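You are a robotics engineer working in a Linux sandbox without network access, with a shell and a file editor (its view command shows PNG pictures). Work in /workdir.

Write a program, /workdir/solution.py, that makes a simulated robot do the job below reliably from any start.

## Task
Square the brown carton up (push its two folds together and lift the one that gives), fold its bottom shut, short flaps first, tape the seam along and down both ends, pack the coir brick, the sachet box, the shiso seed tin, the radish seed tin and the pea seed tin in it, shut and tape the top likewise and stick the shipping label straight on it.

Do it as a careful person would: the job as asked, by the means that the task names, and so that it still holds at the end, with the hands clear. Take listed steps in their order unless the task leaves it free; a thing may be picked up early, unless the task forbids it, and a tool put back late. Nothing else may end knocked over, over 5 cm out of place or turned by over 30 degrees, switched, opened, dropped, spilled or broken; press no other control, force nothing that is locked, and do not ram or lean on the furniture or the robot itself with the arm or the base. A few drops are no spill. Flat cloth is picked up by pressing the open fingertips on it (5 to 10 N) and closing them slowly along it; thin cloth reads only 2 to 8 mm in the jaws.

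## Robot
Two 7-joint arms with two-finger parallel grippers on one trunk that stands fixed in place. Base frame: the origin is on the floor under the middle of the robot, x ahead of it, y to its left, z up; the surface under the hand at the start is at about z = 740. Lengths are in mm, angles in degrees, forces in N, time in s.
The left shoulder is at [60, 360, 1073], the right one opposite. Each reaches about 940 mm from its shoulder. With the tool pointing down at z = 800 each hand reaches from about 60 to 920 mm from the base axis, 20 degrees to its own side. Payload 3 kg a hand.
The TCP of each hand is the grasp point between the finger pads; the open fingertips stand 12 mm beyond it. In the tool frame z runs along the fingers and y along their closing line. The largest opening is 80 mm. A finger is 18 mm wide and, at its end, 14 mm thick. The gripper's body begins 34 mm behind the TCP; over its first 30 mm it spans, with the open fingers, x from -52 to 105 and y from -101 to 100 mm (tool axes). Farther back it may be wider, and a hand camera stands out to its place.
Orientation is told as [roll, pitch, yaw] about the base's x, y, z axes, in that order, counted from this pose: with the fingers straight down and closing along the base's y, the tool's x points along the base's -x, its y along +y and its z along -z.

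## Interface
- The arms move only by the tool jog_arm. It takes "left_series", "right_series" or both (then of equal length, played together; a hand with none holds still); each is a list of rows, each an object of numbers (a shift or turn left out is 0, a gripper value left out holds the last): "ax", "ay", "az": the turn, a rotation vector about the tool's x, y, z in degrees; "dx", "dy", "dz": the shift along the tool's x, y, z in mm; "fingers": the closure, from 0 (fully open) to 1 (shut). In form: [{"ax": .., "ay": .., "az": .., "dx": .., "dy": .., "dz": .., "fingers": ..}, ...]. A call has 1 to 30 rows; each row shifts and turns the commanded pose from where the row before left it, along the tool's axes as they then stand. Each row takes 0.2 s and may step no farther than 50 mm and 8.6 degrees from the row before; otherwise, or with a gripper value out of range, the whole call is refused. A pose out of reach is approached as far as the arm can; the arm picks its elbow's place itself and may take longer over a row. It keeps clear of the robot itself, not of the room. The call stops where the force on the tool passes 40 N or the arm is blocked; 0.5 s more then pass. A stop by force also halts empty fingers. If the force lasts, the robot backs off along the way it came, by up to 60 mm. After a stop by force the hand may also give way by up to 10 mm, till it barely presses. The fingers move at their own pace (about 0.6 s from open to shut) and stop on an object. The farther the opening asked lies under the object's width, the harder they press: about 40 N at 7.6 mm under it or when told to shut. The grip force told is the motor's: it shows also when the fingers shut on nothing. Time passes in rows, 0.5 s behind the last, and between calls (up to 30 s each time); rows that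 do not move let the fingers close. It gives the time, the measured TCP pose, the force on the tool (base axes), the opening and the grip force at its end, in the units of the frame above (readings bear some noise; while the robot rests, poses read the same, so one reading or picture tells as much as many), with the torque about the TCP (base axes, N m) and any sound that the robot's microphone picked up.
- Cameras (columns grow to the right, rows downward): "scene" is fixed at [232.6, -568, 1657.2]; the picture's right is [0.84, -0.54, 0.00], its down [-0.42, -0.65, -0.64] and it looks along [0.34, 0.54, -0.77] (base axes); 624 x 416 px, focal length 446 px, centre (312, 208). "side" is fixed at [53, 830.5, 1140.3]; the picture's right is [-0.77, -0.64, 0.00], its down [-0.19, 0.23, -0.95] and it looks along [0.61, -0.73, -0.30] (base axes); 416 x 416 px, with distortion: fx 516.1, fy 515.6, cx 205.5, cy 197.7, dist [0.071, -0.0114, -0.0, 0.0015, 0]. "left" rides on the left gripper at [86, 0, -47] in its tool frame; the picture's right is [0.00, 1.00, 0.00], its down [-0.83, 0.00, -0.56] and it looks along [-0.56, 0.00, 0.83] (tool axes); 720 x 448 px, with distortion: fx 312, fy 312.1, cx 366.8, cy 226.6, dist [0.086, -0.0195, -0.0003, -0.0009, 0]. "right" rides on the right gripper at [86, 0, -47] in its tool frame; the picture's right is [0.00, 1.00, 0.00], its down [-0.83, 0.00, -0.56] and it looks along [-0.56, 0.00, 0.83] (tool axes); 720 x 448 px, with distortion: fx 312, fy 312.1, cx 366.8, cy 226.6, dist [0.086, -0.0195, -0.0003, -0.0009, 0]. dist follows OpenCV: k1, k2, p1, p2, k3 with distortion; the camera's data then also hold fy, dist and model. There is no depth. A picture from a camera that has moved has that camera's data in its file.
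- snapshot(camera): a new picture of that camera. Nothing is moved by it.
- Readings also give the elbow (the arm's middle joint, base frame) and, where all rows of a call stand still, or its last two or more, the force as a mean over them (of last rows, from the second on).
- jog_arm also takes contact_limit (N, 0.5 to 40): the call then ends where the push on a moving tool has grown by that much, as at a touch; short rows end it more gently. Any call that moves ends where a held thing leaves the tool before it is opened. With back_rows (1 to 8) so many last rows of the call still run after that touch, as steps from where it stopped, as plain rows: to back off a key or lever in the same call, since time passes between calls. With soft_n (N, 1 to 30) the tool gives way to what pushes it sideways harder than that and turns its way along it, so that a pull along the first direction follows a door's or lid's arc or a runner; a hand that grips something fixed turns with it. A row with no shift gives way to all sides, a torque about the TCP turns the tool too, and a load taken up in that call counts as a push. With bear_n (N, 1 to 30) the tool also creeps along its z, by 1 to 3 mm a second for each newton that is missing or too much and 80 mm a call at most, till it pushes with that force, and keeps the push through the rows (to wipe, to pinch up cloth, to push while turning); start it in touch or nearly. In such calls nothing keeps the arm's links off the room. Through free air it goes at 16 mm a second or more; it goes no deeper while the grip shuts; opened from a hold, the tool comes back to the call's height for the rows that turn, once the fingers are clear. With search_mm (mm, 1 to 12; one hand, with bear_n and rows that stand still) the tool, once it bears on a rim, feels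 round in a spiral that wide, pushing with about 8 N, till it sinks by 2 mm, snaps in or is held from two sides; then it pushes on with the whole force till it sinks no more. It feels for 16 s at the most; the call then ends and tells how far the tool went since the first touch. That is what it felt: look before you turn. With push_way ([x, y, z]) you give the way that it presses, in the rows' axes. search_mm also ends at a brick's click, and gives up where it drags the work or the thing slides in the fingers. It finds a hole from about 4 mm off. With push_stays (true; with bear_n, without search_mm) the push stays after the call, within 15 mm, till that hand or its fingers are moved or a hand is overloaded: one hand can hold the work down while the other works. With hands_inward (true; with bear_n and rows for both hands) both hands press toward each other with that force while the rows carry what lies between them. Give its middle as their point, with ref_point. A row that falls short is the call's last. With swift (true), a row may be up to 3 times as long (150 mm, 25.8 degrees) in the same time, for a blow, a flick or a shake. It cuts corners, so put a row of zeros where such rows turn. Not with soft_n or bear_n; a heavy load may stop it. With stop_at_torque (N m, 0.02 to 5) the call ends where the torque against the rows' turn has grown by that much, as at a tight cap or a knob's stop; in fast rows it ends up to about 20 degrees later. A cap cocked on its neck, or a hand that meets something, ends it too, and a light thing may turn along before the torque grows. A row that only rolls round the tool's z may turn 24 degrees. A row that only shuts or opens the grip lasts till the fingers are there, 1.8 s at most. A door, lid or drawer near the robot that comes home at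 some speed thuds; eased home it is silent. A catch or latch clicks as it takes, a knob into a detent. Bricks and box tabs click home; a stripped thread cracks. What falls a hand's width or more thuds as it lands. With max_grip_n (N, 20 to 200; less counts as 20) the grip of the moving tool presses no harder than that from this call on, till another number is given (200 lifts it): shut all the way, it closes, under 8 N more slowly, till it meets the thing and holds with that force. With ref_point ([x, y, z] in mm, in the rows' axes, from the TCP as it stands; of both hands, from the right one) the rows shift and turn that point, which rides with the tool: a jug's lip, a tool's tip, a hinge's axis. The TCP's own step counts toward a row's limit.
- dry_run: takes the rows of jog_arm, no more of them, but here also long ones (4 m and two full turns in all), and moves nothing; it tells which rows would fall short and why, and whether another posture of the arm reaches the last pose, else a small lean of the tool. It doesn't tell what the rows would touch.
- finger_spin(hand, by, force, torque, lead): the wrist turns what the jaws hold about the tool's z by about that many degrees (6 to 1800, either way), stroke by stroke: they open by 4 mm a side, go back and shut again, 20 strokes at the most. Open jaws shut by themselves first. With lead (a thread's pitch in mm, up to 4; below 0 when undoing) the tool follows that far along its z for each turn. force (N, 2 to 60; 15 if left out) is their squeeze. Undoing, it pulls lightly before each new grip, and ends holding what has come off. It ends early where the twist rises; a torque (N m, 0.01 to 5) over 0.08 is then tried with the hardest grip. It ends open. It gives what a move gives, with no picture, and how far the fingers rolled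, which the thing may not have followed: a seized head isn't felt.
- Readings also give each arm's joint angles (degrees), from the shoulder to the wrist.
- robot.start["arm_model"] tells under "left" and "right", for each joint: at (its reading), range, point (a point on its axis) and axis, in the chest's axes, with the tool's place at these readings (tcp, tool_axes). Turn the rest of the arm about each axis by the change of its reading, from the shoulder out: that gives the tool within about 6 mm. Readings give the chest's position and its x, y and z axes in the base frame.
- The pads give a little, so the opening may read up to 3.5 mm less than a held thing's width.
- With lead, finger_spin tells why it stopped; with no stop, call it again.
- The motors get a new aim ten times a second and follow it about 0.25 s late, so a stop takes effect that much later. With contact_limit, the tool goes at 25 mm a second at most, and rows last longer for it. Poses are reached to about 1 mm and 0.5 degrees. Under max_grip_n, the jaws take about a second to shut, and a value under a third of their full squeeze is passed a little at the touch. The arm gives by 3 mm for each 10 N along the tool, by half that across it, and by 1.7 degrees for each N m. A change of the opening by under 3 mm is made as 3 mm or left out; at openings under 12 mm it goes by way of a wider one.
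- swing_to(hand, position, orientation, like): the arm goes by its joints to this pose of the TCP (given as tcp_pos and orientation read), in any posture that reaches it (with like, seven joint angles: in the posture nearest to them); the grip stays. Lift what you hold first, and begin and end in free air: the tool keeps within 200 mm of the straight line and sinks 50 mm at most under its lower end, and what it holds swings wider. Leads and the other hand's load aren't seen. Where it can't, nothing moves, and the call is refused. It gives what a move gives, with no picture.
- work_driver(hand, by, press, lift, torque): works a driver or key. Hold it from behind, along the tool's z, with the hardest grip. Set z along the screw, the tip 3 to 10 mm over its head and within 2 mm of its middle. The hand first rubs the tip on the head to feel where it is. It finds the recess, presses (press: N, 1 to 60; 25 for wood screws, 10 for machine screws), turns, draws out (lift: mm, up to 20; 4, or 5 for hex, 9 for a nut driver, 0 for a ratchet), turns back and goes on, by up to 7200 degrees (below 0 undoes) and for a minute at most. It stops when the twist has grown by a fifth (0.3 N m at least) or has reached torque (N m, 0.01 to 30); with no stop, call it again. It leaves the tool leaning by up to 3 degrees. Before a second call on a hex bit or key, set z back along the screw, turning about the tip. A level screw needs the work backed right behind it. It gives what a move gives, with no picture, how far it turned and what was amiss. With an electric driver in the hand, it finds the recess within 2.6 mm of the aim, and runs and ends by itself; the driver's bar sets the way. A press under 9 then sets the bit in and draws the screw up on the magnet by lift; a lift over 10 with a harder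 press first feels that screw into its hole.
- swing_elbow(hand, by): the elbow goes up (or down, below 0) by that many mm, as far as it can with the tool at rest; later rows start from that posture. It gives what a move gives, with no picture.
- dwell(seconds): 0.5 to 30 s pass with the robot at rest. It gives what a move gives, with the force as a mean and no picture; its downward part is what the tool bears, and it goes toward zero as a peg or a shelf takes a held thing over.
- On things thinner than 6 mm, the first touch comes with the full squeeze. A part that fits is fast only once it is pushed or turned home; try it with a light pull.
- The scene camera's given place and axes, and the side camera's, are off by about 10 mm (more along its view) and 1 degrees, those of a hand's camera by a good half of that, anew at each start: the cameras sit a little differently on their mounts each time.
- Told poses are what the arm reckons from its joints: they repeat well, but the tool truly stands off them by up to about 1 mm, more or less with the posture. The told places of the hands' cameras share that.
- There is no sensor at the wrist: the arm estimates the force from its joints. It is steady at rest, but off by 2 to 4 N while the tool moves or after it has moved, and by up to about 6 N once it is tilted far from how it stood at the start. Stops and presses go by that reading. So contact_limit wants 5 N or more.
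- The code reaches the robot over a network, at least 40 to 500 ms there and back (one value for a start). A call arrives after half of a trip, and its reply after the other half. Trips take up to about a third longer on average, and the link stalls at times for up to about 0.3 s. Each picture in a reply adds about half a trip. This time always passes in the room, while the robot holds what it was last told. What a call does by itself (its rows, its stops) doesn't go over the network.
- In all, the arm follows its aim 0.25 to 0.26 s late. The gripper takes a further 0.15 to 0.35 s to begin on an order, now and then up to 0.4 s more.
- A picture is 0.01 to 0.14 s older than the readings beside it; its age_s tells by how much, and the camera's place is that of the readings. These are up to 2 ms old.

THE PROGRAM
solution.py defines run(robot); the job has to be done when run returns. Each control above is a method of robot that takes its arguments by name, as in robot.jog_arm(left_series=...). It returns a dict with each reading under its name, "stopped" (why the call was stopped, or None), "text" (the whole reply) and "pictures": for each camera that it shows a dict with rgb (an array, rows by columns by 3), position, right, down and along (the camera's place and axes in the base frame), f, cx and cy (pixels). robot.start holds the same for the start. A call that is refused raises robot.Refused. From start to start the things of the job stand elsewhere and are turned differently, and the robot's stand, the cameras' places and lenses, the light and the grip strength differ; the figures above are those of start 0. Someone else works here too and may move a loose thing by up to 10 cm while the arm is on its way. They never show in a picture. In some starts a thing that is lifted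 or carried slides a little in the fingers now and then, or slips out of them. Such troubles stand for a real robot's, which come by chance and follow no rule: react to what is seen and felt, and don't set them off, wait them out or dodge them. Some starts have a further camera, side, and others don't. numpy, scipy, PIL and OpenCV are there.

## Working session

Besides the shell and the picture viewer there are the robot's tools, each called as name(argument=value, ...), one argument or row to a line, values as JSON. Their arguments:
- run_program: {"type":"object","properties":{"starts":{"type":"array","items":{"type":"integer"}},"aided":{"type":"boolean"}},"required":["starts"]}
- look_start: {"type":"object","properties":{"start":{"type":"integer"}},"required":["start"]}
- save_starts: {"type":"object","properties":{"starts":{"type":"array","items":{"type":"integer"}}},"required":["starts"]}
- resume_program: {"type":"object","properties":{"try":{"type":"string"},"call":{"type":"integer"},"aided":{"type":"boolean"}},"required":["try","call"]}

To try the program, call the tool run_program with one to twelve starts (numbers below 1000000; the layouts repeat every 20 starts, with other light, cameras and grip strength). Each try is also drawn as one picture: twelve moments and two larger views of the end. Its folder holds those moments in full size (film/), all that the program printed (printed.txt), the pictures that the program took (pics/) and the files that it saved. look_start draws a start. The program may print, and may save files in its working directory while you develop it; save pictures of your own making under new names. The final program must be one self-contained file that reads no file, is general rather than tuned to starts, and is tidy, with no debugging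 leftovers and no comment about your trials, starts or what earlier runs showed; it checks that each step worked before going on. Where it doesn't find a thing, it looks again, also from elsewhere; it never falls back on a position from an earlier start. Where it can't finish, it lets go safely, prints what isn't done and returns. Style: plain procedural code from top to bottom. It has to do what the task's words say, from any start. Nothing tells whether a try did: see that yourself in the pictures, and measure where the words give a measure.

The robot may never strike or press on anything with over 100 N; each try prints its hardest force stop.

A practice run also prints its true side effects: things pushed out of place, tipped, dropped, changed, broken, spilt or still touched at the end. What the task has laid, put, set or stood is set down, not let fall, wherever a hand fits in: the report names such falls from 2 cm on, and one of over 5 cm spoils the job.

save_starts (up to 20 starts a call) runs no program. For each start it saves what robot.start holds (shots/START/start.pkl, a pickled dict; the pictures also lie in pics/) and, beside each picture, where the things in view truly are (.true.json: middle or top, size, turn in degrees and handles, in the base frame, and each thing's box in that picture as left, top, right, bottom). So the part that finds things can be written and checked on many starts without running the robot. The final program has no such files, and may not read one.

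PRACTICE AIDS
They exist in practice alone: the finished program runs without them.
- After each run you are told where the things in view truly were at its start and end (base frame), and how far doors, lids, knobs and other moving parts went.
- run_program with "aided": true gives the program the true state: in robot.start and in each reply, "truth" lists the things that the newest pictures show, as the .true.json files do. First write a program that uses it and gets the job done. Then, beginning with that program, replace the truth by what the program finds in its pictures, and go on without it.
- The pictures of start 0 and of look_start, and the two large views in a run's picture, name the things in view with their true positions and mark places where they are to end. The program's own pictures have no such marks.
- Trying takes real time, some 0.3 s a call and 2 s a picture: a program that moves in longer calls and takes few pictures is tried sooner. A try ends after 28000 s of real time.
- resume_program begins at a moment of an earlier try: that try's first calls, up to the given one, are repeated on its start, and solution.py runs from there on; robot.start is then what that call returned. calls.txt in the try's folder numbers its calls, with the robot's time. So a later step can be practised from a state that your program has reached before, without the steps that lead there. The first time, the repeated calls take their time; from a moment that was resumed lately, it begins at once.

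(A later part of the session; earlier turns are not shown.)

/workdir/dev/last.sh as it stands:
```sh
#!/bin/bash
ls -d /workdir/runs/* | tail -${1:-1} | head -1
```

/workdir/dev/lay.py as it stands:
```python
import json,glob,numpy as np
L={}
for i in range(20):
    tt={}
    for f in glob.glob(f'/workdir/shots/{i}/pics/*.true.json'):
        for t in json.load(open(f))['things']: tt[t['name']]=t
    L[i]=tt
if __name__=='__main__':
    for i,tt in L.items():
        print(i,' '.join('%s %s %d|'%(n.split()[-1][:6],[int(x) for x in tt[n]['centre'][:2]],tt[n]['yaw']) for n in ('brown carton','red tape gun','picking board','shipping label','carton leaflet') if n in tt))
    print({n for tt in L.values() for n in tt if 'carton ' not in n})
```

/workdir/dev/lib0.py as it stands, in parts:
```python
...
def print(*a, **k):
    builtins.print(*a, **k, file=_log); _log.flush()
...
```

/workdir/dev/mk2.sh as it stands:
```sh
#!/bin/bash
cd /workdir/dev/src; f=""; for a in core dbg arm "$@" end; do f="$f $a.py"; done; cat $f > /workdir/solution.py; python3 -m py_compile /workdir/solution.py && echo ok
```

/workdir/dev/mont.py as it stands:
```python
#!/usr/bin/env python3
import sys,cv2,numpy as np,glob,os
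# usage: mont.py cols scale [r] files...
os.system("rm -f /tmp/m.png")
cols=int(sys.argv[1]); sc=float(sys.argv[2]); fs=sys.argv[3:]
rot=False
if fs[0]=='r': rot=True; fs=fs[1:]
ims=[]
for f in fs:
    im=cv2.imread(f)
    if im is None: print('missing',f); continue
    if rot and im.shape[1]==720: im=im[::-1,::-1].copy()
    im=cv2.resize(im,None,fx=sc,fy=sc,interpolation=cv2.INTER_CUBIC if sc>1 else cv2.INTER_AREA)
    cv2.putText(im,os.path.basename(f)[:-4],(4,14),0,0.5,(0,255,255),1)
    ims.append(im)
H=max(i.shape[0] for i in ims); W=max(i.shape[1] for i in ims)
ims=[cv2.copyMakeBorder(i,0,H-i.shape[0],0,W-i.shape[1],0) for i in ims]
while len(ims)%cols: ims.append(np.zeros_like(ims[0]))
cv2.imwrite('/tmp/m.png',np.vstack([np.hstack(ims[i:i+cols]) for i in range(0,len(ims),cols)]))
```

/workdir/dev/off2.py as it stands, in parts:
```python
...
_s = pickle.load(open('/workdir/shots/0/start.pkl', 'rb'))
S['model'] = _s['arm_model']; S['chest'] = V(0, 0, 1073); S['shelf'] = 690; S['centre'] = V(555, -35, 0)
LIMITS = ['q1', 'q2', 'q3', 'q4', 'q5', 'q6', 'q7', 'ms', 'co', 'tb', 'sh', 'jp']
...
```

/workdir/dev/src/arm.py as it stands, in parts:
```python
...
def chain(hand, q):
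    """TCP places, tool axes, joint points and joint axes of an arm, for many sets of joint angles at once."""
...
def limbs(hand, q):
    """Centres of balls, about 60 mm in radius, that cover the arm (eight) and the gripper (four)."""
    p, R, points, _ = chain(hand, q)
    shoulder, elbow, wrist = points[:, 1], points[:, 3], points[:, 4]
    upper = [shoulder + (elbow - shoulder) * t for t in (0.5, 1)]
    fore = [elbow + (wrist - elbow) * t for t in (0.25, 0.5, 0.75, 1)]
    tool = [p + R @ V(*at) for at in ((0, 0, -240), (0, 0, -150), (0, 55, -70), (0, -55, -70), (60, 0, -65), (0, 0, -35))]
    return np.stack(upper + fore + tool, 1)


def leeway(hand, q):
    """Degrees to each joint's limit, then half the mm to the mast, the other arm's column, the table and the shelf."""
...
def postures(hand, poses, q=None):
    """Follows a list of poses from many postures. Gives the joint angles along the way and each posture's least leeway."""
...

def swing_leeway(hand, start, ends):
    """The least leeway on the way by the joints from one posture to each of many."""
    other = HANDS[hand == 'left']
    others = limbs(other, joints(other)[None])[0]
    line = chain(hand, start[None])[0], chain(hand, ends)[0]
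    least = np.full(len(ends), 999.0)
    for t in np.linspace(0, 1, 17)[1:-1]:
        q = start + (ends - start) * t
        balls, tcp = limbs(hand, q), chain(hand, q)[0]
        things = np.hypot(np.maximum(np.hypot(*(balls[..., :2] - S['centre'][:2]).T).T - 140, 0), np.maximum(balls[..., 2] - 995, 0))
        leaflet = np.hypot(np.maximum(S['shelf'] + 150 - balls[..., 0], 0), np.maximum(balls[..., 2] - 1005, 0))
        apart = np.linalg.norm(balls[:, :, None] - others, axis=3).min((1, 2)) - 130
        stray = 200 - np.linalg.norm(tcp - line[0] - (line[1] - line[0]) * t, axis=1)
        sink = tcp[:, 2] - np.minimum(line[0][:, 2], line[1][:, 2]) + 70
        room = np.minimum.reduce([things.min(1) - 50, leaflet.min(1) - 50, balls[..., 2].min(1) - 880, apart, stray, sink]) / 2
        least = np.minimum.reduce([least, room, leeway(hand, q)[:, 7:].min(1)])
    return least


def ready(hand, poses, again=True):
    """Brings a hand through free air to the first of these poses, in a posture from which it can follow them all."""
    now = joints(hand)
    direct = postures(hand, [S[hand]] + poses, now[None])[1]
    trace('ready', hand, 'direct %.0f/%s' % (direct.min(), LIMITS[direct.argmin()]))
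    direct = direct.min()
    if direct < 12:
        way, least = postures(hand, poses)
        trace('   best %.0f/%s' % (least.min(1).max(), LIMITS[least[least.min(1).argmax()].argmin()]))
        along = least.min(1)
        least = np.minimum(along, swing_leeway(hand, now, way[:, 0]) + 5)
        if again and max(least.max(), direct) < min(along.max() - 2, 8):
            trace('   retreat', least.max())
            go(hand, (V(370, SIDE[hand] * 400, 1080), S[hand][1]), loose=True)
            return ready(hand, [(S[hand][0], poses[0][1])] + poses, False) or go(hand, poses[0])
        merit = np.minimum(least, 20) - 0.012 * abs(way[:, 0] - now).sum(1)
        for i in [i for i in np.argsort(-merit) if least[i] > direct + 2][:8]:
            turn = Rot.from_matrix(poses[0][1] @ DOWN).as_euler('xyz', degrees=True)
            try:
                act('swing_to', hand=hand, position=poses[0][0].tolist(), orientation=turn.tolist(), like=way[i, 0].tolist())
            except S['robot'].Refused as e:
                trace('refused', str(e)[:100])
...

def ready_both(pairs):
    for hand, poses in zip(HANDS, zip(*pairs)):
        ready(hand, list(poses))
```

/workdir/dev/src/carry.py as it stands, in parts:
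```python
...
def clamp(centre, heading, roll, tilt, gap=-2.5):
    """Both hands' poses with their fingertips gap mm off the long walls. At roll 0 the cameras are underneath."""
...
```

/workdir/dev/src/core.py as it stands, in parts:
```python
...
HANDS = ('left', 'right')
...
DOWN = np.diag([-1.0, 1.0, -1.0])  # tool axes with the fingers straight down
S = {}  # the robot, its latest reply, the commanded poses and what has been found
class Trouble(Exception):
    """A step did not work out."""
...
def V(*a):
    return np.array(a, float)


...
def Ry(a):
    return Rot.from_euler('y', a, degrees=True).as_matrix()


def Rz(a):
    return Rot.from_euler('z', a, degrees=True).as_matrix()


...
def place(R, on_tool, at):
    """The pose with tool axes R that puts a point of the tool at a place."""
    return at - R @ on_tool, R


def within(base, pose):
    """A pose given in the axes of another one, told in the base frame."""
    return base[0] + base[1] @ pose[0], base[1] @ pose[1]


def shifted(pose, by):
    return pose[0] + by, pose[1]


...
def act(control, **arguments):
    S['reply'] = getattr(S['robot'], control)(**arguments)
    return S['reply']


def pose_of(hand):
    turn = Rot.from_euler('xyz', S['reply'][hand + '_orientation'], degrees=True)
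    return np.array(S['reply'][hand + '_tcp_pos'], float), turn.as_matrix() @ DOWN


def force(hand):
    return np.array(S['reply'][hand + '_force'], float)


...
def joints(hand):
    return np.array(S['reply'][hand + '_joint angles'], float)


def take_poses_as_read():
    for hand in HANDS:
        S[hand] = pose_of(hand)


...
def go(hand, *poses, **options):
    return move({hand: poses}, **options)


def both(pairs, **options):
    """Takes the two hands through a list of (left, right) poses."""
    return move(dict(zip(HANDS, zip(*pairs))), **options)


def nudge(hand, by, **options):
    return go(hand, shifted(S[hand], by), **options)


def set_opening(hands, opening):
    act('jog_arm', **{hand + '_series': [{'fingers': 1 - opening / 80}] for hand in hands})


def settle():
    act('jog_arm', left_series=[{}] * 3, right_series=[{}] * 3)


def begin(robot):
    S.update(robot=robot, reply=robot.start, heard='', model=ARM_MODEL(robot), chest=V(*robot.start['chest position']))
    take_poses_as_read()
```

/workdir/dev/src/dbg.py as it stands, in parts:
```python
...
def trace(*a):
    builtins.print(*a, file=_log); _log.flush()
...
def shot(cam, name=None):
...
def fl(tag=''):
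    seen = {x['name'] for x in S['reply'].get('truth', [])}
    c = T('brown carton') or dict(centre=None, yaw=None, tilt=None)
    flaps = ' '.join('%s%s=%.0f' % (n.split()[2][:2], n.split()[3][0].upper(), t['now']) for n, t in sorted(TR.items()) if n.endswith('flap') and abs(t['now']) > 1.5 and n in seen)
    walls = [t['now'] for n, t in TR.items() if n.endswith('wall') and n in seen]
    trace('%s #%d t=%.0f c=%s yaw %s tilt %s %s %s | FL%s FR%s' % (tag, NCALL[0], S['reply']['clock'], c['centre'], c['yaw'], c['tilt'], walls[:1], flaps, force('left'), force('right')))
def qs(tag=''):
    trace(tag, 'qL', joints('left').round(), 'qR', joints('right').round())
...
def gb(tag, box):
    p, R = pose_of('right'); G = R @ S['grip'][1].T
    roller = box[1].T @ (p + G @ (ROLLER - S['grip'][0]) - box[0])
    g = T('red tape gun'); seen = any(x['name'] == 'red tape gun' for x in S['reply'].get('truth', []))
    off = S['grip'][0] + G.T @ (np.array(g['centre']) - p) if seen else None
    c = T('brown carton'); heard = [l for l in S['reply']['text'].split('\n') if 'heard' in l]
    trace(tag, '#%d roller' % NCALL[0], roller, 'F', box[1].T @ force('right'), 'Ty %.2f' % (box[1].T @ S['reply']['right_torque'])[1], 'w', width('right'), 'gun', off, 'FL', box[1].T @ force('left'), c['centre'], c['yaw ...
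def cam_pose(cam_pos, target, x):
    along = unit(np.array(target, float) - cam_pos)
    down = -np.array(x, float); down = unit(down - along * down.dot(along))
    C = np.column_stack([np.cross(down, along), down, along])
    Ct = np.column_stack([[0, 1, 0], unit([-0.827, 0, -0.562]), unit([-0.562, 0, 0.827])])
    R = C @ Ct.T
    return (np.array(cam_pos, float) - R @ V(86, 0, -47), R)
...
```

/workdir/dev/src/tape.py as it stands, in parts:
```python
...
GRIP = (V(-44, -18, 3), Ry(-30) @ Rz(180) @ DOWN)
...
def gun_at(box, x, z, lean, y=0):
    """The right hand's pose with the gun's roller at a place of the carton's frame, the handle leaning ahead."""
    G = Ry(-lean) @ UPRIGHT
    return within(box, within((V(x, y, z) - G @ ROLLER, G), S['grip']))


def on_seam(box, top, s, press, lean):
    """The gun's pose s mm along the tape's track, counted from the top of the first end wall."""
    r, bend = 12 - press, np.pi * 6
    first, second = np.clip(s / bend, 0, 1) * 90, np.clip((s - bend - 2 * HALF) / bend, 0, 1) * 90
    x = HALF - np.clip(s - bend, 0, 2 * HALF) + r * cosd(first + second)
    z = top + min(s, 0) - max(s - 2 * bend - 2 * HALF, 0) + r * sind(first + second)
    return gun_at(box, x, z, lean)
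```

```bash
cd /workdir/dev/src; cat > t5.py <<'E'
def trial():
    S['shelf'] = 690; S['centre'] = V(555, -36, 0); S['grip'] = GRIP
    go('left', (V(420, 520, 1000), DOWN))
    top = 919; box = (V(555, -36, 0), Rz(-50))
    path = [on_seam(box, top, s_, 0, l) for s_, l in ((-30, -65), (0, -65), (30, -45), (80, -25), (140, -5), (200, 15), (230, 30), (245, 45), (255, 55), (265, 70), (315, 70))]
    data = []
    for like in ([-48, 50, 52, 104, 65, 44, -65], [33, 48, -48, 104, 117, 94, -64], [-64, 77, 74, 109, 19, 26, -40]):
        turn = Rot.from_matrix(path[0][1] @ DOWN).as_euler('xyz', degrees=True)
        act('swing_to', hand='right', position=path[0][0].tolist(), orientation=turn.tolist(), like=like)
        take_poses_as_read(); trace('start', joints('right').round())
        for p in path:
            q0 = joints('right'); w, l = postures('right', [S['right'], p], q0[None])
            go('right', p, loose=True)
            trace('  got', joints('right').round(), 'model', w[0, -1].round(), 'elbow', np.round(S['reply']['right_elbow']), 'miss %.0f' % np.linalg.norm(pose_of('right')[0] - p[0]))
        shot('scene', 'e%d' % like[0])
        go('right', path[4], loose=True)
E
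../mk2.sh carry tape t5
```

```text
ok
```

run_program(
  starts=[16],
  aided=true,
)

```text
start 16: the program ran to its end; ended at 77 s after 43 calls; force stops 0; side effects: none; picture: runs/055_start16/film.png
truly, at the start (base frame, mm): brown carton middle [560.0, 105.0, 742.0], turned -90.0 degrees; coir brick middle [514.0, 429.0, 763.0], turned 44.0 degrees; brown carton inside top [515.0, 105.0, 818.0], turned -90.0 degrees; sachet box middle [606.0, 323.0, 761.0], turned 37.0 degrees; shiso seed tin middle [691.0, 368.0, 766.0], turned 33.0 degrees; radish seed tin middle [631.0, 438.0, 766.0], turned 43.0 degrees; pea seed tin middle [571.0, 507.0, 766.0], turned 53.0 degrees; shipping label middle [622.0, -400.0, 815.0], turned -90.0 degrees; brown carton back bottom flap middle [471.0, -45.0, 751.0], turned to 0.0 degrees (shut 90.0, open 0.0); brown carton right bottom flap middle [475.0, -80.0, 744.0], turned to -0.0 degrees (shut 90.0, open 0.0); brown carton back wall middle [560.0, -45.0, 751.0], turned to 178.0 degrees (shut 90.0, open 0.0); brown carton right wall middle [560.0, -80.0, 744.0], turned to 2.0 degrees (shut 90.0, open 0.0); picking board middle [595.0, 406.0, 743.0], turned 41.0 degrees; brown carton back top flap middle [649.0, -45.0, 751.0], turned to 0.0 degrees (shut 90.0, open 0.0); brown carton right top flap middle [645.0, -80.0, 744.0], turned to -0.0 degrees (shut 90.0, open 0.0); brown carton front bottom flap middle [471.0, 105.0, 742.0], turned to 0.0 degrees (shut 90.0, open 0.0)
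truly, at the end (base frame, mm): brown carton middle [560.0, 105.0, 742.0], turned -90.0 degrees; coir brick middle [514.0, 429.0, 763.0], turned 44.0 degrees; brown carton inside top [515.0, 105.0, 818.0], turned -90.0 degrees; sachet box middle [606.0, 323.0, 761.0], turned 37.0 degrees; shiso seed tin middle [691.0, 368.0, 766.0], turned 33.0 degrees; radish seed tin middle [631.0, 438.0, 766.0], turned 43.0 degrees; pea seed tin middle [571.0, 507.0, 766.0], turned 53.0 degrees; shipping label middle [622.0, -400.0, 815.0], turned -90.0 degrees; picking board middle [595.0, 406.0, 743.0], turned 41.0 degrees; brown carton back wall middle [560.0, -45.0, 751.0], turned to 178.0 degrees (shut 90.0, open 0.0); brown carton right wall middle [560.0, -80.0, 744.0], turned to 2.0 degrees (shut 90.0, open 0.0); brown carton back top flap middle [649.0, -45.0, 751.0], turned to 0.0 degrees (shut 90.0, open 0.0); brown carton right top flap middle [645.0, -80.0, 744.0], turned to -0.0 degrees (shut 90.0, open 0.0); brown carton back bottom flap middle [471.0, -45.0, 751.0], turned to 0.0 degrees (shut 90.0, open 0.0); brown carton right bottom flap middle [475.0, -80.0, 744.0], turned to -0.0 degrees (shut 90.0, open 0.0); red tape gun middle [605.0, -250.0, 769.0], turned 10.0 degrees
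truly, parts that move: brown carton back bottom flap turns from 90 (shut) to 0 (open) degrees: 0 at the start, 0 to 0 on the way, 0 at the end; brown carton right bottom flap turns from 90 (shut) to 0 (open) degrees: -0 at the start, -0 to -0 on the way, -0 at the end; brown carton back wall turns from 90 (shut) to 0 (open) degrees: 178 at the start, 178 to 178 on the way, 178 at the end; brown carton right wall turns from 90 (shut) to 0 (open) degrees: 2 at the start, 2 to 2 on the way, 2 at the end; brown carton back top flap turns from 90 (shut) to 0 (open) degrees: 0 at the start, 0 to 0 on the way, 0 at the end; brown carton right top flap turns from 90 (shut) to 0 (open) degrees: -0 at the start, -0 to -0 on the way, -0 at the end; brown carton front bottom flap turns from 90 (shut) to 0 (open) degrees: 0 at the start, 0 to 0 on the way, 0 at the end; brown carton left bottom flap turns from 90 (shut) to 0 (open) degrees: 0 at the start, 0 to 0 on the way, 0 at the end
```

```bash
cd /workdir; cat $(dev/last.sh)/log.txt
```

```text
start [-48.  50.  51. 104.  65.  45. -65.]
  got [-48.  50.  51. 104.  65.  44. -65.] model [-48.  50.  51. 104.  65.  44. -65.] elbow [ 292. -520. 1238.] miss 1
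  got [-49.  46.  52. 105.  66.  45. -62.] model [-49.  47.  53. 105.  66.  45. -63.] elbow [ 283. -515. 1255.] miss 1
  got [-53.  30.  62. 115.  73.  35. -74.] model [-53.  30.  62. 115.  72.  35. -74.] elbow [ 234. -469. 1327.] miss 1
  got [-61.  10.  79. 125.  92.  26. -90.] model [-60.  10.  78. 125.  91.  26. -91.] elbow [ 164. -381. 1382.] miss 1
  got [-47. -25.  75. 132. 113.  28. -96.] model [-48. -27.  75. 132. 113.  30. -95.] elbow [  42. -223. 1369.] miss 1
  got [-39. -40.  84. 130. 118.  12. -95.] model [-39. -40.  84. 130. 119.  12. -97.] elbow [ -40. -172. 1320.] miss 1
  got [-40. -48.  95. 126. 113.  -2. -90.] model [-39. -46.  95. 125. 114.  -2. -93.] elbow [ -72. -145. 1280.] miss 2
  got [-47. -44. 113. 118. 108. -22. -96.] model [-47. -43. 113. 119. 104. -22. -93.] elbow [ -48. -131. 1280.] miss 1
  got [ -48.  -58.  111.  107.  133.  -24. -121.] model [ -52.  -48.  121.  112.  108.  -31. -101.] elbow [ -74.  -99. 1217.] miss 1
   #12 t=19 ['right hand out of reach, approached as far as the arm can: row 1 (row 1: the arm would meet the other arm; short by 27.0 mm and 7.0 degrees)']
  got [ -48.  -58.  111.  107.  132.  -24. -120.] model [ -51.  -69.  117.  100.  131.  -32. -123.] elbow [ -75.  -98. 1213.] miss 55
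   #13 t=20 ['right hand out of reach, approached as far as the arm can: row 1 (row 1: the arm would meet the other arm; short by 33.0 mm and 5.0 degrees)']
  got [ -48.  -58.  111.  107.  132.  -24. -120.] model [ -52.  -75.  119.   98.  132.  -31. -118.] elbow [ -75.  -98. 1214.] miss 100
start [ 32.  48. -48. 104. 117.  94. -65.]
  got [ 32.  48. -48. 104. 116.  94. -64.] model [ 32.  48. -48. 104. 116.  94. -65.] elbow [ 322. -268. 1245.] miss 2
  got [ 33.  44. -49. 105. 114.  93. -62.] model [ 34.  44. -49. 105. 115.  93. -63.] elbow [ 311. -271. 1262.] miss 1
  got [ 53.  30. -60. 115. 107.  76. -74.] model [ 53.  29. -60. 115. 107.  75. -75.] elbow [ 233. -251. 1327.] miss 1
  got [ 85.   7. -73. 126.  99.  40. -88.] model [ 85.   7. -73. 126. 100.  40. -89.] elbow [ 144. -306. 1384.] miss 1
  got [  92.   -7.  -56.  126.  117.    3. -120.] model [  96.   -8.  -60.  126.  119.    2. -122.] elbow [ 128. -352. 1392.] miss 1
  got [ -39.  -24.   86.  124.  135.   -0. -124.] model [  39.   -6.   -3.  127.  235.    5. -250.] elbow [  17. -219. 1364.] miss 1
  got [ -42.  -39.   96.  119.  136.   -8. -121.] model [ -42.  -40.   96.  119.  139.   -8. -124.] elbow [ -39. -159. 1311.] miss 2
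  got [ -45.  -50.  105.  113.  134.  -17. -120.] model [ -45.  -52.  105.  113.  136.  -17. -121.] elbow [ -66. -122. 1258.] miss 3
  got [ -47.  -59.  109.  107.  138.  -23. -126.] model [ -47.  -58.  111.  108.  133.  -23. -120.] elbow [ -78.  -99. 1213.] miss 2
   #26 t=47 ['right hand out of reach, approached as far as the arm can: row 1 (row 1: the arm would meet the other arm; short by 23.0 mm and 6.0 degrees)']
  got [ -47.  -60.  110.  106.  137.  -23. -126.] model [ -50.  -71.  115.   99.  136.  -31. -127.] elbow [ -79.  -96. 1207.] miss 54
   #27 t=48 ['right hand out of reach, approached as far as the arm can: row 1 (row 1: the arm would meet the other arm; short by 33.0 mm and 4.0 degrees)']
  got [ -47.  -60.  110.  106.  137.  -23. -126.] model [ -51.  -77.  117.   98.  138.  -30. -122.] elbow [ -79.  -96. 1207.] miss 99
start [-64.  77.  74. 108.  18.  26. -40.]
  got [-64.  78.  74. 109.  19.  25. -40.] model [-64.  77.  74. 109.  18.  26. -40.] elbow [ 269. -607. 1119.] miss 0
  got [-65.  75.  76. 110.  19.  26. -38.] model [-65.  75.  76. 110.  19.  26. -38.] elbow [ 264. -607. 1137.] miss 1
  got [-67.  62.  83. 122.  16.  12. -40.] model [-67.  62.  83. 121.  16.  13. -40.] elbow [ 244. -590. 1214.] miss 1
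  got [-68.  47.  91. 135.  14.  -4. -39.] model [-68.  47.  91. 134.  14.  -4. -40.] elbow [ 223. -542. 1290.] miss 1
  got [-66.  24. 101. 143.  17. -19. -34.] model [-67.  24. 102. 143.  18. -19. -35.] elbow [ 180. -433. 1368.] miss 2
  got [-76.   2. 131. 140.  50. -28. -53.] model [-80.   2. 135. 140.  51. -27. -54.] elbow [ 110. -301. 1390.] miss 2
  got [-62. -14. 128. 131.  73. -32. -71.] model [-71. -12. 137. 130.  73. -34. -74.] elbow [  60. -218. 1367.] miss 2
  got [-53. -36. 121. 120.  94. -30. -88.] model [-60. -30. 130. 121.  89. -36. -87.] elbow [ -15. -143. 1305.] miss 2
  got [ -48.  -57.  112.  108.  130.  -24. -118.] model [-56. -43. 127. 113. 101. -36. -98.] elbow [ -72.  -98. 1218.] miss 2
   #40 t=73 ['right hand out of reach, approached as far as the arm can: row 1 (row 1: the arm would meet the other arm; short by 27.0 mm and 7.0 degrees)']
  got [ -48.  -58.  112.  107.  130.  -24. -118.] model [ -51.  -68.  118.  100.  128.  -33. -121.] elbow [ -72.  -98. 1216.] miss 57
   #41 t=74 ['right hand out of reach, approached as far as the arm can: row 1 (row 1: the arm would meet the other arm; short by 34.0 mm and 5.0 degrees)']
  got [ -48.  -58.  112.  107.  130.  -24. -118.] model [ -52.  -74.  120.   99.  130.  -32. -116.] elbow [ -72.  -98. 1216.] miss 102
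```

```bash
cd /workdir/dev/src; python3 - <<'E'
s = open('arm.py').read()
s = s.replace('''    """Centres of balls, about 60 mm in radius, that cover the arm (eight) and the gripper (four)."""''', '''    """Centres of balls, about 60 mm in radius, that cover the arm (eight), the gripper and what it holds."""''')
s = s.replace('''    tool = [p + R @ V(*at) for at in ((0, 0, -240), (0, 0, -150), (0, 55, -70), (0, -55, -70), (60, 0, -65), (0, 0, -35))]
''', '''    gripper = [V(0, 0, -240), V(0, 0, -150), V(0, 55, -70), V(0, -55, -70), V(60, 0, -65), V(0, 0, -35)]
    tool = [p + R @ at for at in gripper + S['load'][hand]]
''')
a = s.index('def swing_leeway'); b = s.index('def ready_both')
s = s[:a] + '''def swing_leeway(hand, start, ends):
    """The least leeway on the way by the joints between one posture and each of many."""
    other = HANDS[hand == 'left']
    others = limbs(other, joints(other)[None])[0]
    line = chain(hand, start[None])[0], chain(hand, ends)[0]
    least = np.full(len(ends), 999.0)
    for t in np.linspace(0, 1, 17)[1:-1]:
        q = start + (ends - start) * t
        balls, tcp = limbs(hand, q), chain(hand, q)[0]
        x, y, z = balls.transpose(2, 0, 1)
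        carton = np.hypot(np.maximum(np.hypot(x - S['centre'][0], y - S['centre'][1]) - 140, 0), np.maximum(z - 995, 0))
        leaflet = np.hypot(np.maximum(S['shelf'] + 150 - x, 0), np.maximum(z - 1005, 0))
        apart = np.linalg.norm(balls[:, :, None] - others, axis=3).min((1, 2)) - 130
        stray = 200 - np.linalg.norm(tcp - line[0] - (line[1] - line[0]) * t, axis=1)
        sink = tcp[:, 2] - np.minimum(line[0][:, 2], line[1][:, 2]) + 70
        room = np.minimum.reduce([carton.min(1) - 50, leaflet.min(1) - 50, z.min(1) - 880, apart, stray, sink]) / 2
        least = np.minimum.reduce([least, room, leeway(hand, q)[:, 7:].min(1)])
    return least


def swing(hand, q):
    """Takes an arm to a posture by its joints. Tells whether it could."""
    p, R = (part[0] for part in chain(hand, q[None])[:2])
    turn = Rot.from_matrix(R @ DOWN).as_euler('xyz', degrees=True)
    try:
        stopped = act('swing_to', hand=hand, position=p.tolist(), orientation=turn.tolist(), like=q.tolist())['stopped']
    except S['robot'].Refused as e:
        trace('   refused', str(e)[:100])
        return False
    trace('   swung', q.round(), '->', joints(hand).round())
    S[hand] = pose_of(hand)
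    if stopped:
        raise Trouble(stopped)
    return True


def swings_to(hand, q):
    """The postures to pass on the way to posture q, in one swing or two, and the least leeway on that way."""
    now = joints(hand)
    single = swing_leeway(hand, now, q[None])[0]
    if single > 10:
        return [q], single
    low, high = np.transpose(S['model'][hand]['range'])
    halts = np.clip((now + q) / 2 + np.random.default_rng(0).normal(0, 25, (400, 7)), low + 10, high - 10)
    least = np.minimum(swing_leeway(hand, now, halts), swing_leeway(hand, q, halts))
    return ([halts[least.argmax()], q], least.max()) if least.max() > single + 3 else ([q], single)


def ready(hand, poses):
    """Brings a hand through free air to the first of these poses, in a posture from which it can follow them all."""
    now = joints(hand)
    direct = postures(hand, [S[hand]] + poses, now[None])[1]
    trace('ready', hand, 'direct %.0f/%s' % (direct.min(), LIMITS[direct.argmin()]))
    direct = direct.min()
    if direct < 12:
        way, least = postures(hand, poses)
        trace('   best %.0f/%s' % (least.min(1).max(), LIMITS[least[least.min(1).argmax()].argmin()]))
        first, along = way[:, 0], least.min(1)
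        merit = np.minimum(along, 20) - 0.012 * abs(first - now).sum(1)
        plans = []
        for i in np.argsort(-merit):
            if along[i] > direct + 2 and len(plans) < 5 and all(abs(first[i] - plan[1][-1]).max() > 25 for plan in plans):
                halts, room = swings_to(hand, first[i])
                plans.append((min(merit[i], room + 5) - len(halts), halts, room))
        for _, halts, room in sorted(plans, key=lambda plan: -plan[0]):
            trace('   plan', round(_), len(halts), round(room))
            if room > -5 and all(swing(hand, q) for q in halts):
                break
    go(hand, poses[0])


''' + s[b:]
open('arm.py', 'w').write(s)
s = open('core.py').read()
s = s.replace("chest=V(*robot.start['chest position']))", "chest=V(*robot.start['chest position']),\n             load={hand: [] for hand in HANDS})")
open('core.py', 'w').write(s)
E
sed -i "s/^S\['model'\] = _s\['arm_model'\];/S['load'] = dict(left=[], right=[]); S['model'] = _s['arm_model'];/" ../off2.py
cat > t6.py <<'E'
def hold_pose(box, x, z):
    lean = 10 * np.sign(x)
    return within(box, place(Ry(lean) @ (DOWN if x < 0 else Rz(180) @ DOWN), V(9, 0, 12), V(x, 0, z)))
def trial():
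    shot('side'); fl('start'); qs()
    H = -50
    c, spot = V(555, 90, 866), V(555, -35, 866)
    S['shelf'] = 690; S['centre'] = spot
    both([clamp(spot + V(0, 0, 170), H, 0, 50, 50)]); shot('side')
    box = (V(555, -36, 0), Rz(H)); top = 918.75
    S['grip'] = GRIP
    gun = (V(605, -251, 769), Rz(10))
    pick = within(gun, GRIP)
    go('left', shifted(S['left'], V(-200, 200, 0)))
    way = [shifted(pick, V(-80, -80, 270)), shifted(pick, V(0, 0, 50)), pick]
    ready('right', way); qs('ready')
    go('right', way[1], opening=44)
    trace(go('right', pick, mm=5, contact_limit=6), pose_of('right')[0], pick[0])
    set_opening(['right'], 0); settle(); shot('right', 'g0'); gb('gripped', box)
    S['load']['right'] = [GRIP[1].T @ (at - GRIP[0]) for at in (V(36, 10, 0), V(115, -35, 0))]
    nudge('right', V(0, 0, 30), mm=10); gb('lifted', box)
    go('right', shifted(pick, V(-120, -60, 280)))
    way = [gun_at(box, 170, top + 130, -48), gun_at(box, 150, top - 28, -48), on_seam(box, top, 0, 0, -48), on_seam(box, top, 30, 0, -35), on_seam(box, top, 140, 0, -15)]
    ready('right', way); gb('over', box); qs()
    ready('left', [hold_pose(box, -50, 1020), hold_pose(box, -50, 912)]); qs()
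    go('left', hold_pose(box, -50, 965), opening=64, mm=15)
    go('left', hold_pose(box, -50, 912), mm=5); settle(); shot('side', 's1'); fl('held')
    go('right', way[1], mm=25); settle(); gb('near', box); shot('scene', 'c0'); qs(); shot('right', 'g1'); shot('left', 'l1')
    for p in (-4, 0, 2, 4, 6, 8, 10):
        go('right', on_seam(box, top, -28, p, -48), mm=4); settle(); gb('p %d' % p, box)
E
../mk2.sh carry tape t6
```

```text
ok
```

resume_program(
  try="050_start16",
  call=204,
  aided=true,
)

```text
start 16: the program ran to its end; ended at 430 s after 39 calls; force stops 0; side effects: kit carton back bottom is still touched; kit carton front bottom is still touched; kit gun is still touched; picture: runs/056_start16/film.png
truly, at the start (base frame, mm): brown carton middle [560.0, 105.0, 742.0], turned -90.0 degrees; coir brick middle [514.0, 429.0, 763.0], turned 44.0 degrees; brown carton inside top [515.0, 105.0, 818.0], turned -90.0 degrees; sachet box middle [606.0, 323.0, 761.0], turned 37.0 degrees; shiso seed tin middle [691.0, 368.0, 766.0], turned 33.0 degrees; radish seed tin middle [631.0, 438.0, 766.0], turned 43.0 degrees; pea seed tin middle [571.0, 507.0, 766.0], turned 53.0 degrees; shipping label middle [622.0, -400.0, 815.0], turned -90.0 degrees; brown carton back bottom flap middle [471.0, -45.0, 751.0], turned to 0.0 degrees (shut 90.0, open 0.0); brown carton right bottom flap middle [475.0, -80.0, 744.0], turned to -0.0 degrees (shut 90.0, open 0.0); brown carton back wall middle [560.0, -45.0, 751.0], turned to 178.0 degrees (shut 90.0, open 0.0); brown carton right wall middle [560.0, -80.0, 744.0], turned to 2.0 degrees (shut 90.0, open 0.0); picking board middle [595.0, 406.0, 743.0], turned 41.0 degrees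; brown carton back top flap middle [649.0, -45.0, 751.0], turned to 0.0 degrees (shut 90.0, open 0.0); brown carton right top flap middle [645.0, -80.0, 744.0], turned to -0.0 degrees (shut 90.0, open 0.0); brown carton front bottom flap middle [471.0, 105.0, 742.0], turned to 0.0 degrees (shut 90.0, open 0.0)
truly, at the end (base frame, mm): brown carton middle [614.0, 14.0, 866.0], turned 130.0 degrees; coir brick middle [514.0, 429.0, 763.0], turned 44.0 degrees; brown carton inside top [555.0, -36.0, 911.0], turned 130.0 degrees; sachet box middle [606.0, 323.0, 761.0], turned 37.0 degrees; shiso seed tin middle [691.0, 368.0, 766.0], turned 33.0 degrees; radish seed tin middle [631.0, 438.0, 766.0], turned 43.0 degrees; pea seed tin middle [571.0, 507.0, 766.0], turned 53.0 degrees; shipping label middle [622.0, -400.0, 815.0], turned -90.0 degrees; brown carton right bottom flap middle [508.0, 21.0, 912.0], turned to 91.2 degrees (shut 90.0, open 0.0); brown carton back bottom flap middle [525.0, -60.0, 917.0], turned to 90.3 degrees (shut 90.0, open 0.0); brown carton front bottom flap middle [585.0, -11.0, 917.0], turned to 90.3 degrees (shut 90.0, open 0.0); red tape gun middle [730.0, -228.0, 948.0], turned 120.0 degrees; brown carton right wall middle [483.0, 50.0, 866.0], turned to 89.6 degrees (shut 90.0, open 0.0); brown carton back wall middle [496.0, -85.0, 866.0], turned to 90.4 degrees (shut 90.0, open 0.0); brown carton left bottom flap middle [603.0, -92.0, 913.0], turned to 90.3 degrees (shut 90.0, open 0.0); brown carton right top flap middle [484.0, 49.0, 781.0], turned to 1.1 degrees (shut 90.0, open 0.0)
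truly, parts that move: brown carton back bottom flap turns from 90 (shut) to 0 (open) degrees: 0 at the start, 0 to 90.3 on the way, 90.3 at the end; brown carton right bottom flap turns from 90 (shut) to 0 (open) degrees: -0 at the start, -0 to 91.2 on the way, 91.2 at the end; brown carton back wall turns from 90 (shut) to 0 (open) degrees: 178 at the start, 90.3 to 178 on the way, 90.4 at the end; brown carton right wall turns from 90 (shut) to 0 (open) degrees: 2 at the start, 2 to 89.7 on the way, 89.6 at the end; brown carton back top flap turns from 90 (shut) to 0 (open) degrees: 0 at the start, 0 to 0.6 on the way, 0.6 at the end; brown carton right top flap turns from 90 (shut) to 0 (open) degrees: -0 at the start, -0 to 1.1 on the way, 1.1 at the end; brown carton front bottom flap turns from 90 (shut) to 0 (open) degrees: 0 at the start, 0 to 90.3 on the way, 90.3 at the end; brown carton front top flap turns from 90 (shut) to 0 (open) degrees: 0.4 at the start, 0.4 to 0.4 on the way, 0.4 at the end
```

```bash
cd /workdir; cat $(dev/last.sh)/log.txt; tail -2 $(dev/last.sh)/calls.txt | cut -c1-200
```

```text
start #1 t=362 c=[614.0, 13.0, 866.0] yaw 130.0 tilt 90 [90.3] baB=43 frB=44 leB=90 | FL[ 0.9 -1.8 -0.8] FR[-1.2  1.8  2.6]
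 qL [ -17.   66.   53.   76.   -5.   79. -114.] qR [ -60.  -43.  102.  150.  144.   40. -114.]
ready right direct -102/q7
   best 17/q4
   plan 10 1 11
   swung [  65.  -72.  -67.  157.  -81.   58. -139.] -> [  63.  -68.  -66.  157.  -79.   54. -140.]
ready qL [ -95.   20.  102.  128.   12.   83. -132.] qR [  63.  -68.  -66.  157.  -79.   54. -140.]
   #8 t=379 ["stopped in row 10 (right hand): the force on the tool changed by as much as was asked; the commanded pose now lies on the row's line, as far along as the tool got"]
True [ 565.2 -276.1  780.3] [ 564.8 -276.4  772. ]
gripped #11 roller [310.2  -1.7 778. ] F [-0.   1.2  0.4] Ty 0.18 w 21.9 gun [ 0.4 -0.6 -8.6] FL [ 0.5  0.3 -1.4] [614.0, 13.0, 866.0] 130.0 
lifted #12 roller [309.6  -1.3 805.9] F [-1.1  1.  -4.1] Ty -0.04 w 21.9 gun [ -1.5  -0.9 -13.5] FL [ 0.4  0.3 -1.5] [614.0, 13.0, 866.0] 130.0 
ready right direct -99/jp
   best 45/sh
   plan 13 1 14
   swung [ 43.  29. -61. 100. 100.  82. -59.] -> [ 40.  27. -57. 100.  98.  80. -60.]
over #15 roller [ 169.    -0.7 1049.7] F [-1.4  0.7 -2.4] Ty 0.01 w 21.9 gun [ -1.1  -0.1 -14.1] FL [1.2 0.5 0.8] [614.0, 13.0, 866.0] 130.0 
 qL [ -95.   20.  102.  128.   11.   83. -132.] qR [ 40.  27. -57. 101.  97.  79. -59.]
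ready left direct 21/q3
 qL [-96.  -7. 132. 121.  11.  45. -20.] qR [ 40.  27. -57. 100.  97.  79. -59.]
held #20 t=405 c=[614.0, 13.0, 866.0] yaw 130.0 tilt 90 [90.4] baB=90 frB=90 leB=90 riB=91 | FL[ 1.1  1.4 12.4] FR[-0.6  1.  -0.9]
near #22 roller [148.2  -1.6 892. ] F [-1.5  1.1 -1.7] Ty -0.16 w 21.9 gun [ -1.2   0.2 -13.6] FL [-0.6  0.8 13.1] [614.0, 13.0, 866.0] 130.0 
 qL [-104.  -18.  142.  124.   24.   33.  -30.] qR [ 37.  37. -50. 108. 108.  81. -74.]
p -4 #27 roller [127.7  -1.3 892.3] F [-0.2  0.2 -2. ] Ty -0.12 w 21.9 gun [ -1.6  -0.4 -13.7] FL [-0.9  1.  13.3] [614.0, 13.0, 866.0] 130.0 
p 0 #29 roller [126.1  -1.4 890.5] F [ 2.2 -0.2 -0.2] Ty -0.43 w 21.9 gun [ -1.3  -0.2 -13.3] FL [-1.   1.  13.3] [614.0, 13.0, 866.0] 130.0 
p 2 #31 roller [125.8  -1.2 890.7] F [2.8 0.  0.1] Ty -0.60 w 21.9 gun [ -1.5  -0.7 -13.7] FL [-1.2  0.9 13.4] [614.0, 13.0, 866.0] 130.0 
p 4 #33 roller [125.   -1.8 890.2] F [ 4.8  0.7 -0.7] Ty -0.66 w 22.1 gun [ -1.6  -0.3 -13.8] FL [-1.3  0.7 13.4] [614.0, 13.0, 866.0] 130.0 
p 6 #35 roller [124.1  -1.4 889.9] F [ 5.1  1.4 -0.7] Ty -0.72 w 22.1 gun [ -0.7   0.2 -13.7] FL [-1.8  0.8 13.5] [614.0, 13.0, 866.0] 130.0 
p 8 #37 roller [121.8  -1.5 889.8] F [ 5.4  1.2 -0.9] Ty -0.77 w 22.7 gun [ -1.3   0.9 -13.7] FL [-1.8  0.8 13.6] [614.0, 14.0, 866.0] 130.0 
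p 10 #39 roller [119.7  -1.3 889.8] F [ 5.8  0.1 -0.3] Ty -0.87 w 23.2 gun [ -1.1   2.1 -13.4] FL [-2.3  0.7 13.5] [614.0, 14.0, 866.0] 130.0 
242 428.8 s jog_arm
243 430.3 s jog_arm
```

```bash
cd /workdir; head -215 runs/056_start16/calls.txt | tail -12 | cut -c1-100; cd dev/src; cat > t7.py <<'E'
def trial():
    box = (V(555, -36, 0), Rz(-50)); S['grip'] = GRIP
    gun = (V(605, -251, 769), Rz(10))
    pick = within(gun, GRIP)
    for z in (20, 12, 9, 6, 3, 0, -2):
        go('right', shifted(pick, V(0, 0, z)), mm=5); settle(); trace(z, pose_of('right')[0] - pick[0], force('right'), S['reply']['right_torque'])
    shot('right', 'g0')
    go('left', cam_pose(V(520, -50, 1100), V(600, -260, 780), V(-1, 0, 0)), loose=True); shot('left', 'l0'); shot('scene', 'c0'); shot('side', 's0')
E
../mk2.sh carry tape t7
```

```text
204 362.4 s jog_arm
205 362.8 s snapshot
206 364.8 s jog_arm
207 365.1 s snapshot
208 367.8 s jog_arm
209 373.1 s swing_to
210 374.2 s jog_arm
211 376.5 s jog_arm
212 379.4 s jog_arm
213 381.4 s jog_arm
214 382.8 s jog_arm
215 383.1 s snapshot
ok
```

resume_program(
  try="056_start16",
  call=211,
  aided=true,
)

```text
start 16: the program ran to its end; ended at 402 s after 19 calls; force stops 0; side effects: kit label is still touched; picture: runs/057_start16/film.png
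truly, at the start (base frame, mm): brown carton middle [560.0, 105.0, 742.0], turned -90.0 degrees; coir brick middle [514.0, 429.0, 763.0], turned 44.0 degrees; brown carton inside top [515.0, 105.0, 818.0], turned -90.0 degrees; sachet box middle [606.0, 323.0, 761.0], turned 37.0 degrees; shiso seed tin middle [691.0, 368.0, 766.0], turned 33.0 degrees; radish seed tin middle [631.0, 438.0, 766.0], turned 43.0 degrees; pea seed tin middle [571.0, 507.0, 766.0], turned 53.0 degrees; shipping label middle [622.0, -400.0, 815.0], turned -90.0 degrees; brown carton back bottom flap middle [471.0, -45.0, 751.0], turned to 0.0 degrees (shut 90.0, open 0.0); brown carton right bottom flap middle [475.0, -80.0, 744.0], turned to -0.0 degrees (shut 90.0, open 0.0); brown carton back wall middle [560.0, -45.0, 751.0], turned to 178.0 degrees (shut 90.0, open 0.0); brown carton right wall middle [560.0, -80.0, 744.0], turned to 2.0 degrees (shut 90.0, open 0.0); picking board middle [595.0, 406.0, 743.0], turned 41.0 degrees; brown carton back top flap middle [649.0, -45.0, 751.0], turned to 0.0 degrees (shut 90.0, open 0.0); brown carton right top flap middle [645.0, -80.0, 744.0], turned to -0.0 degrees (shut 90.0, open 0.0); brown carton front bottom flap middle [471.0, 105.0, 742.0], turned to 0.0 degrees (shut 90.0, open 0.0)
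truly, at the end (base frame, mm): brown carton middle [614.0, 13.0, 866.0], turned 130.0 degrees; coir brick middle [514.0, 429.0, 763.0], turned 44.0 degrees; brown carton inside top [556.0, -36.0, 911.0], turned 130.0 degrees; sachet box middle [606.0, 323.0, 761.0], turned 37.0 degrees; shiso seed tin middle [691.0, 368.0, 766.0], turned 33.0 degrees; radish seed tin middle [631.0, 438.0, 766.0], turned 43.0 degrees; pea seed tin middle [571.0, 507.0, 766.0], turned 53.0 degrees; shipping label middle [622.0, -400.0, 816.0], turned -90.0 degrees; red tape gun middle [606.0, -253.0, 769.0], turned 10.0 degrees; brown carton back bottom flap middle [516.0, -69.0, 945.0], turned to 42.7 degrees (shut 90.0, open 0.0); brown carton left bottom flap middle [603.0, -92.0, 913.0], turned to 90.3 degrees (shut 90.0, open 0.0); brown carton front bottom flap middle [594.0, -4.0, 945.0], turned to 43.9 degrees (shut 90.0, open 0.0); label feeder middle [655.0, -400.0, 777.0], turned -90.0 degrees; brown carton left top flap middle [627.0, -122.0, 782.0], turned to 0.0 degrees (shut 90.0, open 0.0); brown carton left wall middle [627.0, -122.0, 866.0], turned to 89.7 degrees (shut 90.0, open 0.0); brown carton right bottom flap middle [508.0, 20.0, 912.0], turned to 91.2 degrees (shut 90.0, open 0.0)
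truly, parts that move: brown carton back bottom flap turns from 90 (shut) to 0 (open) degrees: 0 at the start, 0 to 42.7 on the way, 42.7 at the end; brown carton right bottom flap turns from 90 (shut) to 0 (open) degrees: -0 at the start, -0 to 91.2 on the way, 91.2 at the end; brown carton back wall turns from 90 (shut) to 0 (open) degrees: 178 at the start, 90.3 to 178 on the way, 90.3 at the end; brown carton right wall turns from 90 (shut) to 0 (open) degrees: 2 at the start, 2 to 89.7 on the way, 89.7 at the end; brown carton back top flap turns from 90 (shut) to 0 (open) degrees: 0 at the start, 0 to 0.3 on the way, 0.3 at the end; brown carton right top flap turns from 90 (shut) to 0 (open) degrees: -0 at the start, -0 to 1.1 on the way, 1.1 at the end; brown carton front bottom flap turns from 90 (shut) to 0 (open) degrees: 0 at the start, 0 to 43.9 on the way, 43.9 at the end; brown carton front top flap turns from 90 (shut) to 0 (open) degrees: 0.4 at the start, 0.4 to 0.4 on the way, 0.4 at the end
```

```bash
cd /workdir; cd $(dev/last.sh); cat log.txt; python3 /workdir/dev/mont.py 2 1.0 g0.png l0.png c0.png s0.png
```

```text
20 [ 0.9 -0.4 20.2] [-1.2  1.3  1.6] [-0.12, 0.13, 0.09]
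12 [ 1.  -0.2 12.8] [0.5 1.6 1.7] [-0.03, 0.33, 0.04]
9 [ 1.  -0.3  9.3] [0.6 1.3 1.9] [-0.01, 0.35, 0.08]
6 [ 0.7 -0.5  7.8] [0.1 0.7 5. ] [-0.28, 0.25, 0.07]
3 [ 0.9 -1.1  6.7] [ 0.  -0.4  9.8] [-0.68, 0.2, 0.1]
0 [ 0.5 -1.2  4.8] [-0.8 -2.1 15.5] [-1.11, 0.17, 0.01]
-2 [ 0.9 -1.4  4. ] [-1.8 -1.2 18. ] [-1.36, 0.09, -0.07]
```

View /tmp/m.png

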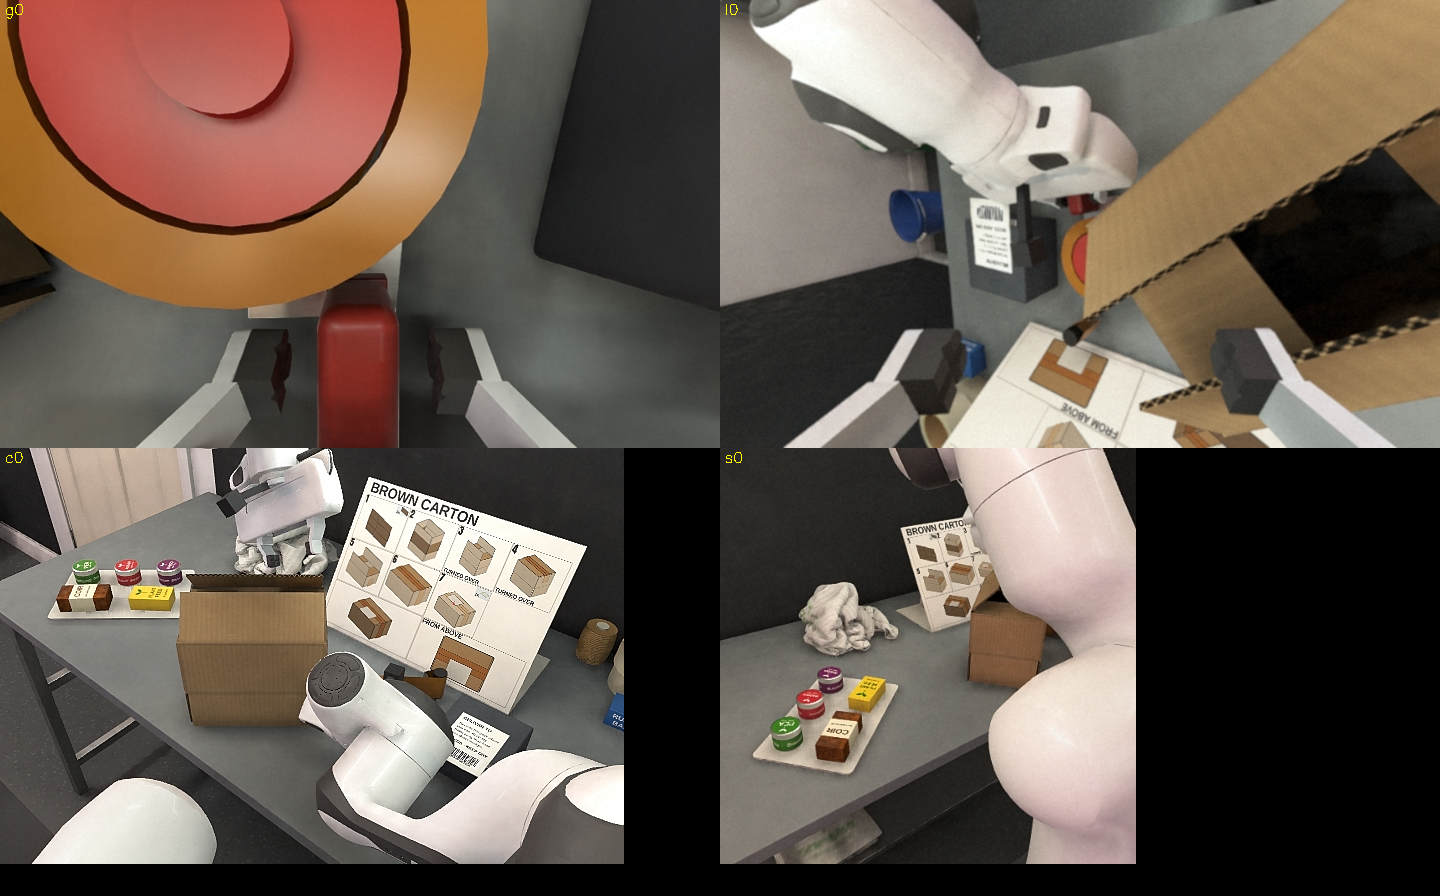

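```bash
cd /workdir/dev; python3 - <<'E'
from lay import *
for i,tt in L.items():
    l=tt.get('shipping label'); g=tt.get('red tape gun'); f=tt.get('label feeder'); c=tt.get('brown carton'); lf=tt.get('carton leaflet'); b=tt.get('picking board')
    rel=lambda t: '%4d %4d/%4d'%(t['centre'][0]-l['centre'][0],t['centre'][1]-l['centre'][1],t['yaw']) if t and l else '      --      '
    print(i, l and [int(x) for x in l['centre'][:2]], l and l['yaw'], 'gun',rel(g),'feeder',rel(f),'carton',rel(c),'leaf',rel(lf),'board',rel(b))
for n in ('red tape gun','label feeder','shipping label','carton leaflet'):
    print(next(tt[n] for tt in L.values() if n in tt))
E
```

```text
0 [639, -457] -101.0 gun       --       feeder       --       carton  -50  512/ -93 leaf       --       board  -13  826/  32
1 [512, -456] -99.0 gun       --       feeder       --       carton  -56  534/ -90 leaf       --       board   22  854/ -81
2 [523, -452] -92.0 gun  -23  162/  13 feeder       --       carton -118  481/ -69 leaf  306  262/ -86 board    4  815/-156
3 [662, -518] -82.0 gun       --       feeder       --       carton  -75  568/ -88 leaf       --       board       --      
4 [533, -408] -92.0 gun       --       feeder       --       carton  -50  514/ -70 leaf       --       board       --      
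5 [483, -409] -90.0 gun   15  173/  11 feeder       --       carton  -58  525/ -59 leaf       --       board   19  831/  74
6 [649, -406] -95.0 gun       --       feeder       --       carton  -39  541/ -86 leaf       --       board   -8  837/   7
7 [472, -400] -90.0 gun       --       feeder       --       carton  -62  505/ -90 leaf       --       board   -7  843/  73
8 [622, -500] -90.0 gun       --       feeder       --       carton  -62  505/ -90 leaf       --       board  -65  809/ -90
9 [522, -550] -90.0 gun       --       feeder       --       carton  -62  505/ -90 leaf       --       board       --      
10 [700, -362] -85.0 gun  -80  208/  10 feeder       --       carton  -52  566/ -78 leaf       --       board       --      
11 [660, -506] -94.0 gun  -53  183/  13 feeder       --       carton  -78  559/ -95 leaf       --       board  -15  811/  95
12 [622, -550] -90.0 gun       --       feeder       --       carton  -85  526/ -80 leaf       --       board   13  859/ -39
13 [488, -461] -94.0 gun       --       feeder       --       carton  -87  508/ -98 leaf  296  234/ -96 board  -17  822/  31
14 [672, -456] -99.0 gun       --       feeder       --       carton  -92  540/ -65 leaf       --       board  -47  857/  29
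15 [621, -471] -79.0 gun       --       feeder       --       carton -118  548/ -94 leaf       --       board   -5  870/-171
16 [622, -400] -90.0 gun       --       feeder       --       carton  -62  505/ -90 leaf       --       board  -27  806/  41
17 [550, -454] -94.0 gun  -60  167/   9 feeder       --       carton       --       leaf  281  233/ -86 board  -84  808/-170
18 [621, -508] -85.0 gun  -20  181/   9 feeder       --       carton  -76  519/ -68 leaf       --       board       --      
19 [572, -450] -90.0 gun       --       feeder       --       carton  -91  511/ -89 leaf       --       board    2  824/  41
{'name': 'red tape gun', 'centre': [500.0, -290.0, 769.0], 'size': [307.0, 125.0, 58.0], 'yaw': 13.0, 'tilt': 0, 'foot_top_z': [740.0, 798.0], 'handles': [[412.0, -327.0, 769.0]]}Traceback (most recent call last):
  File "<stdin>", line 7, in <module>
StopIteration
```

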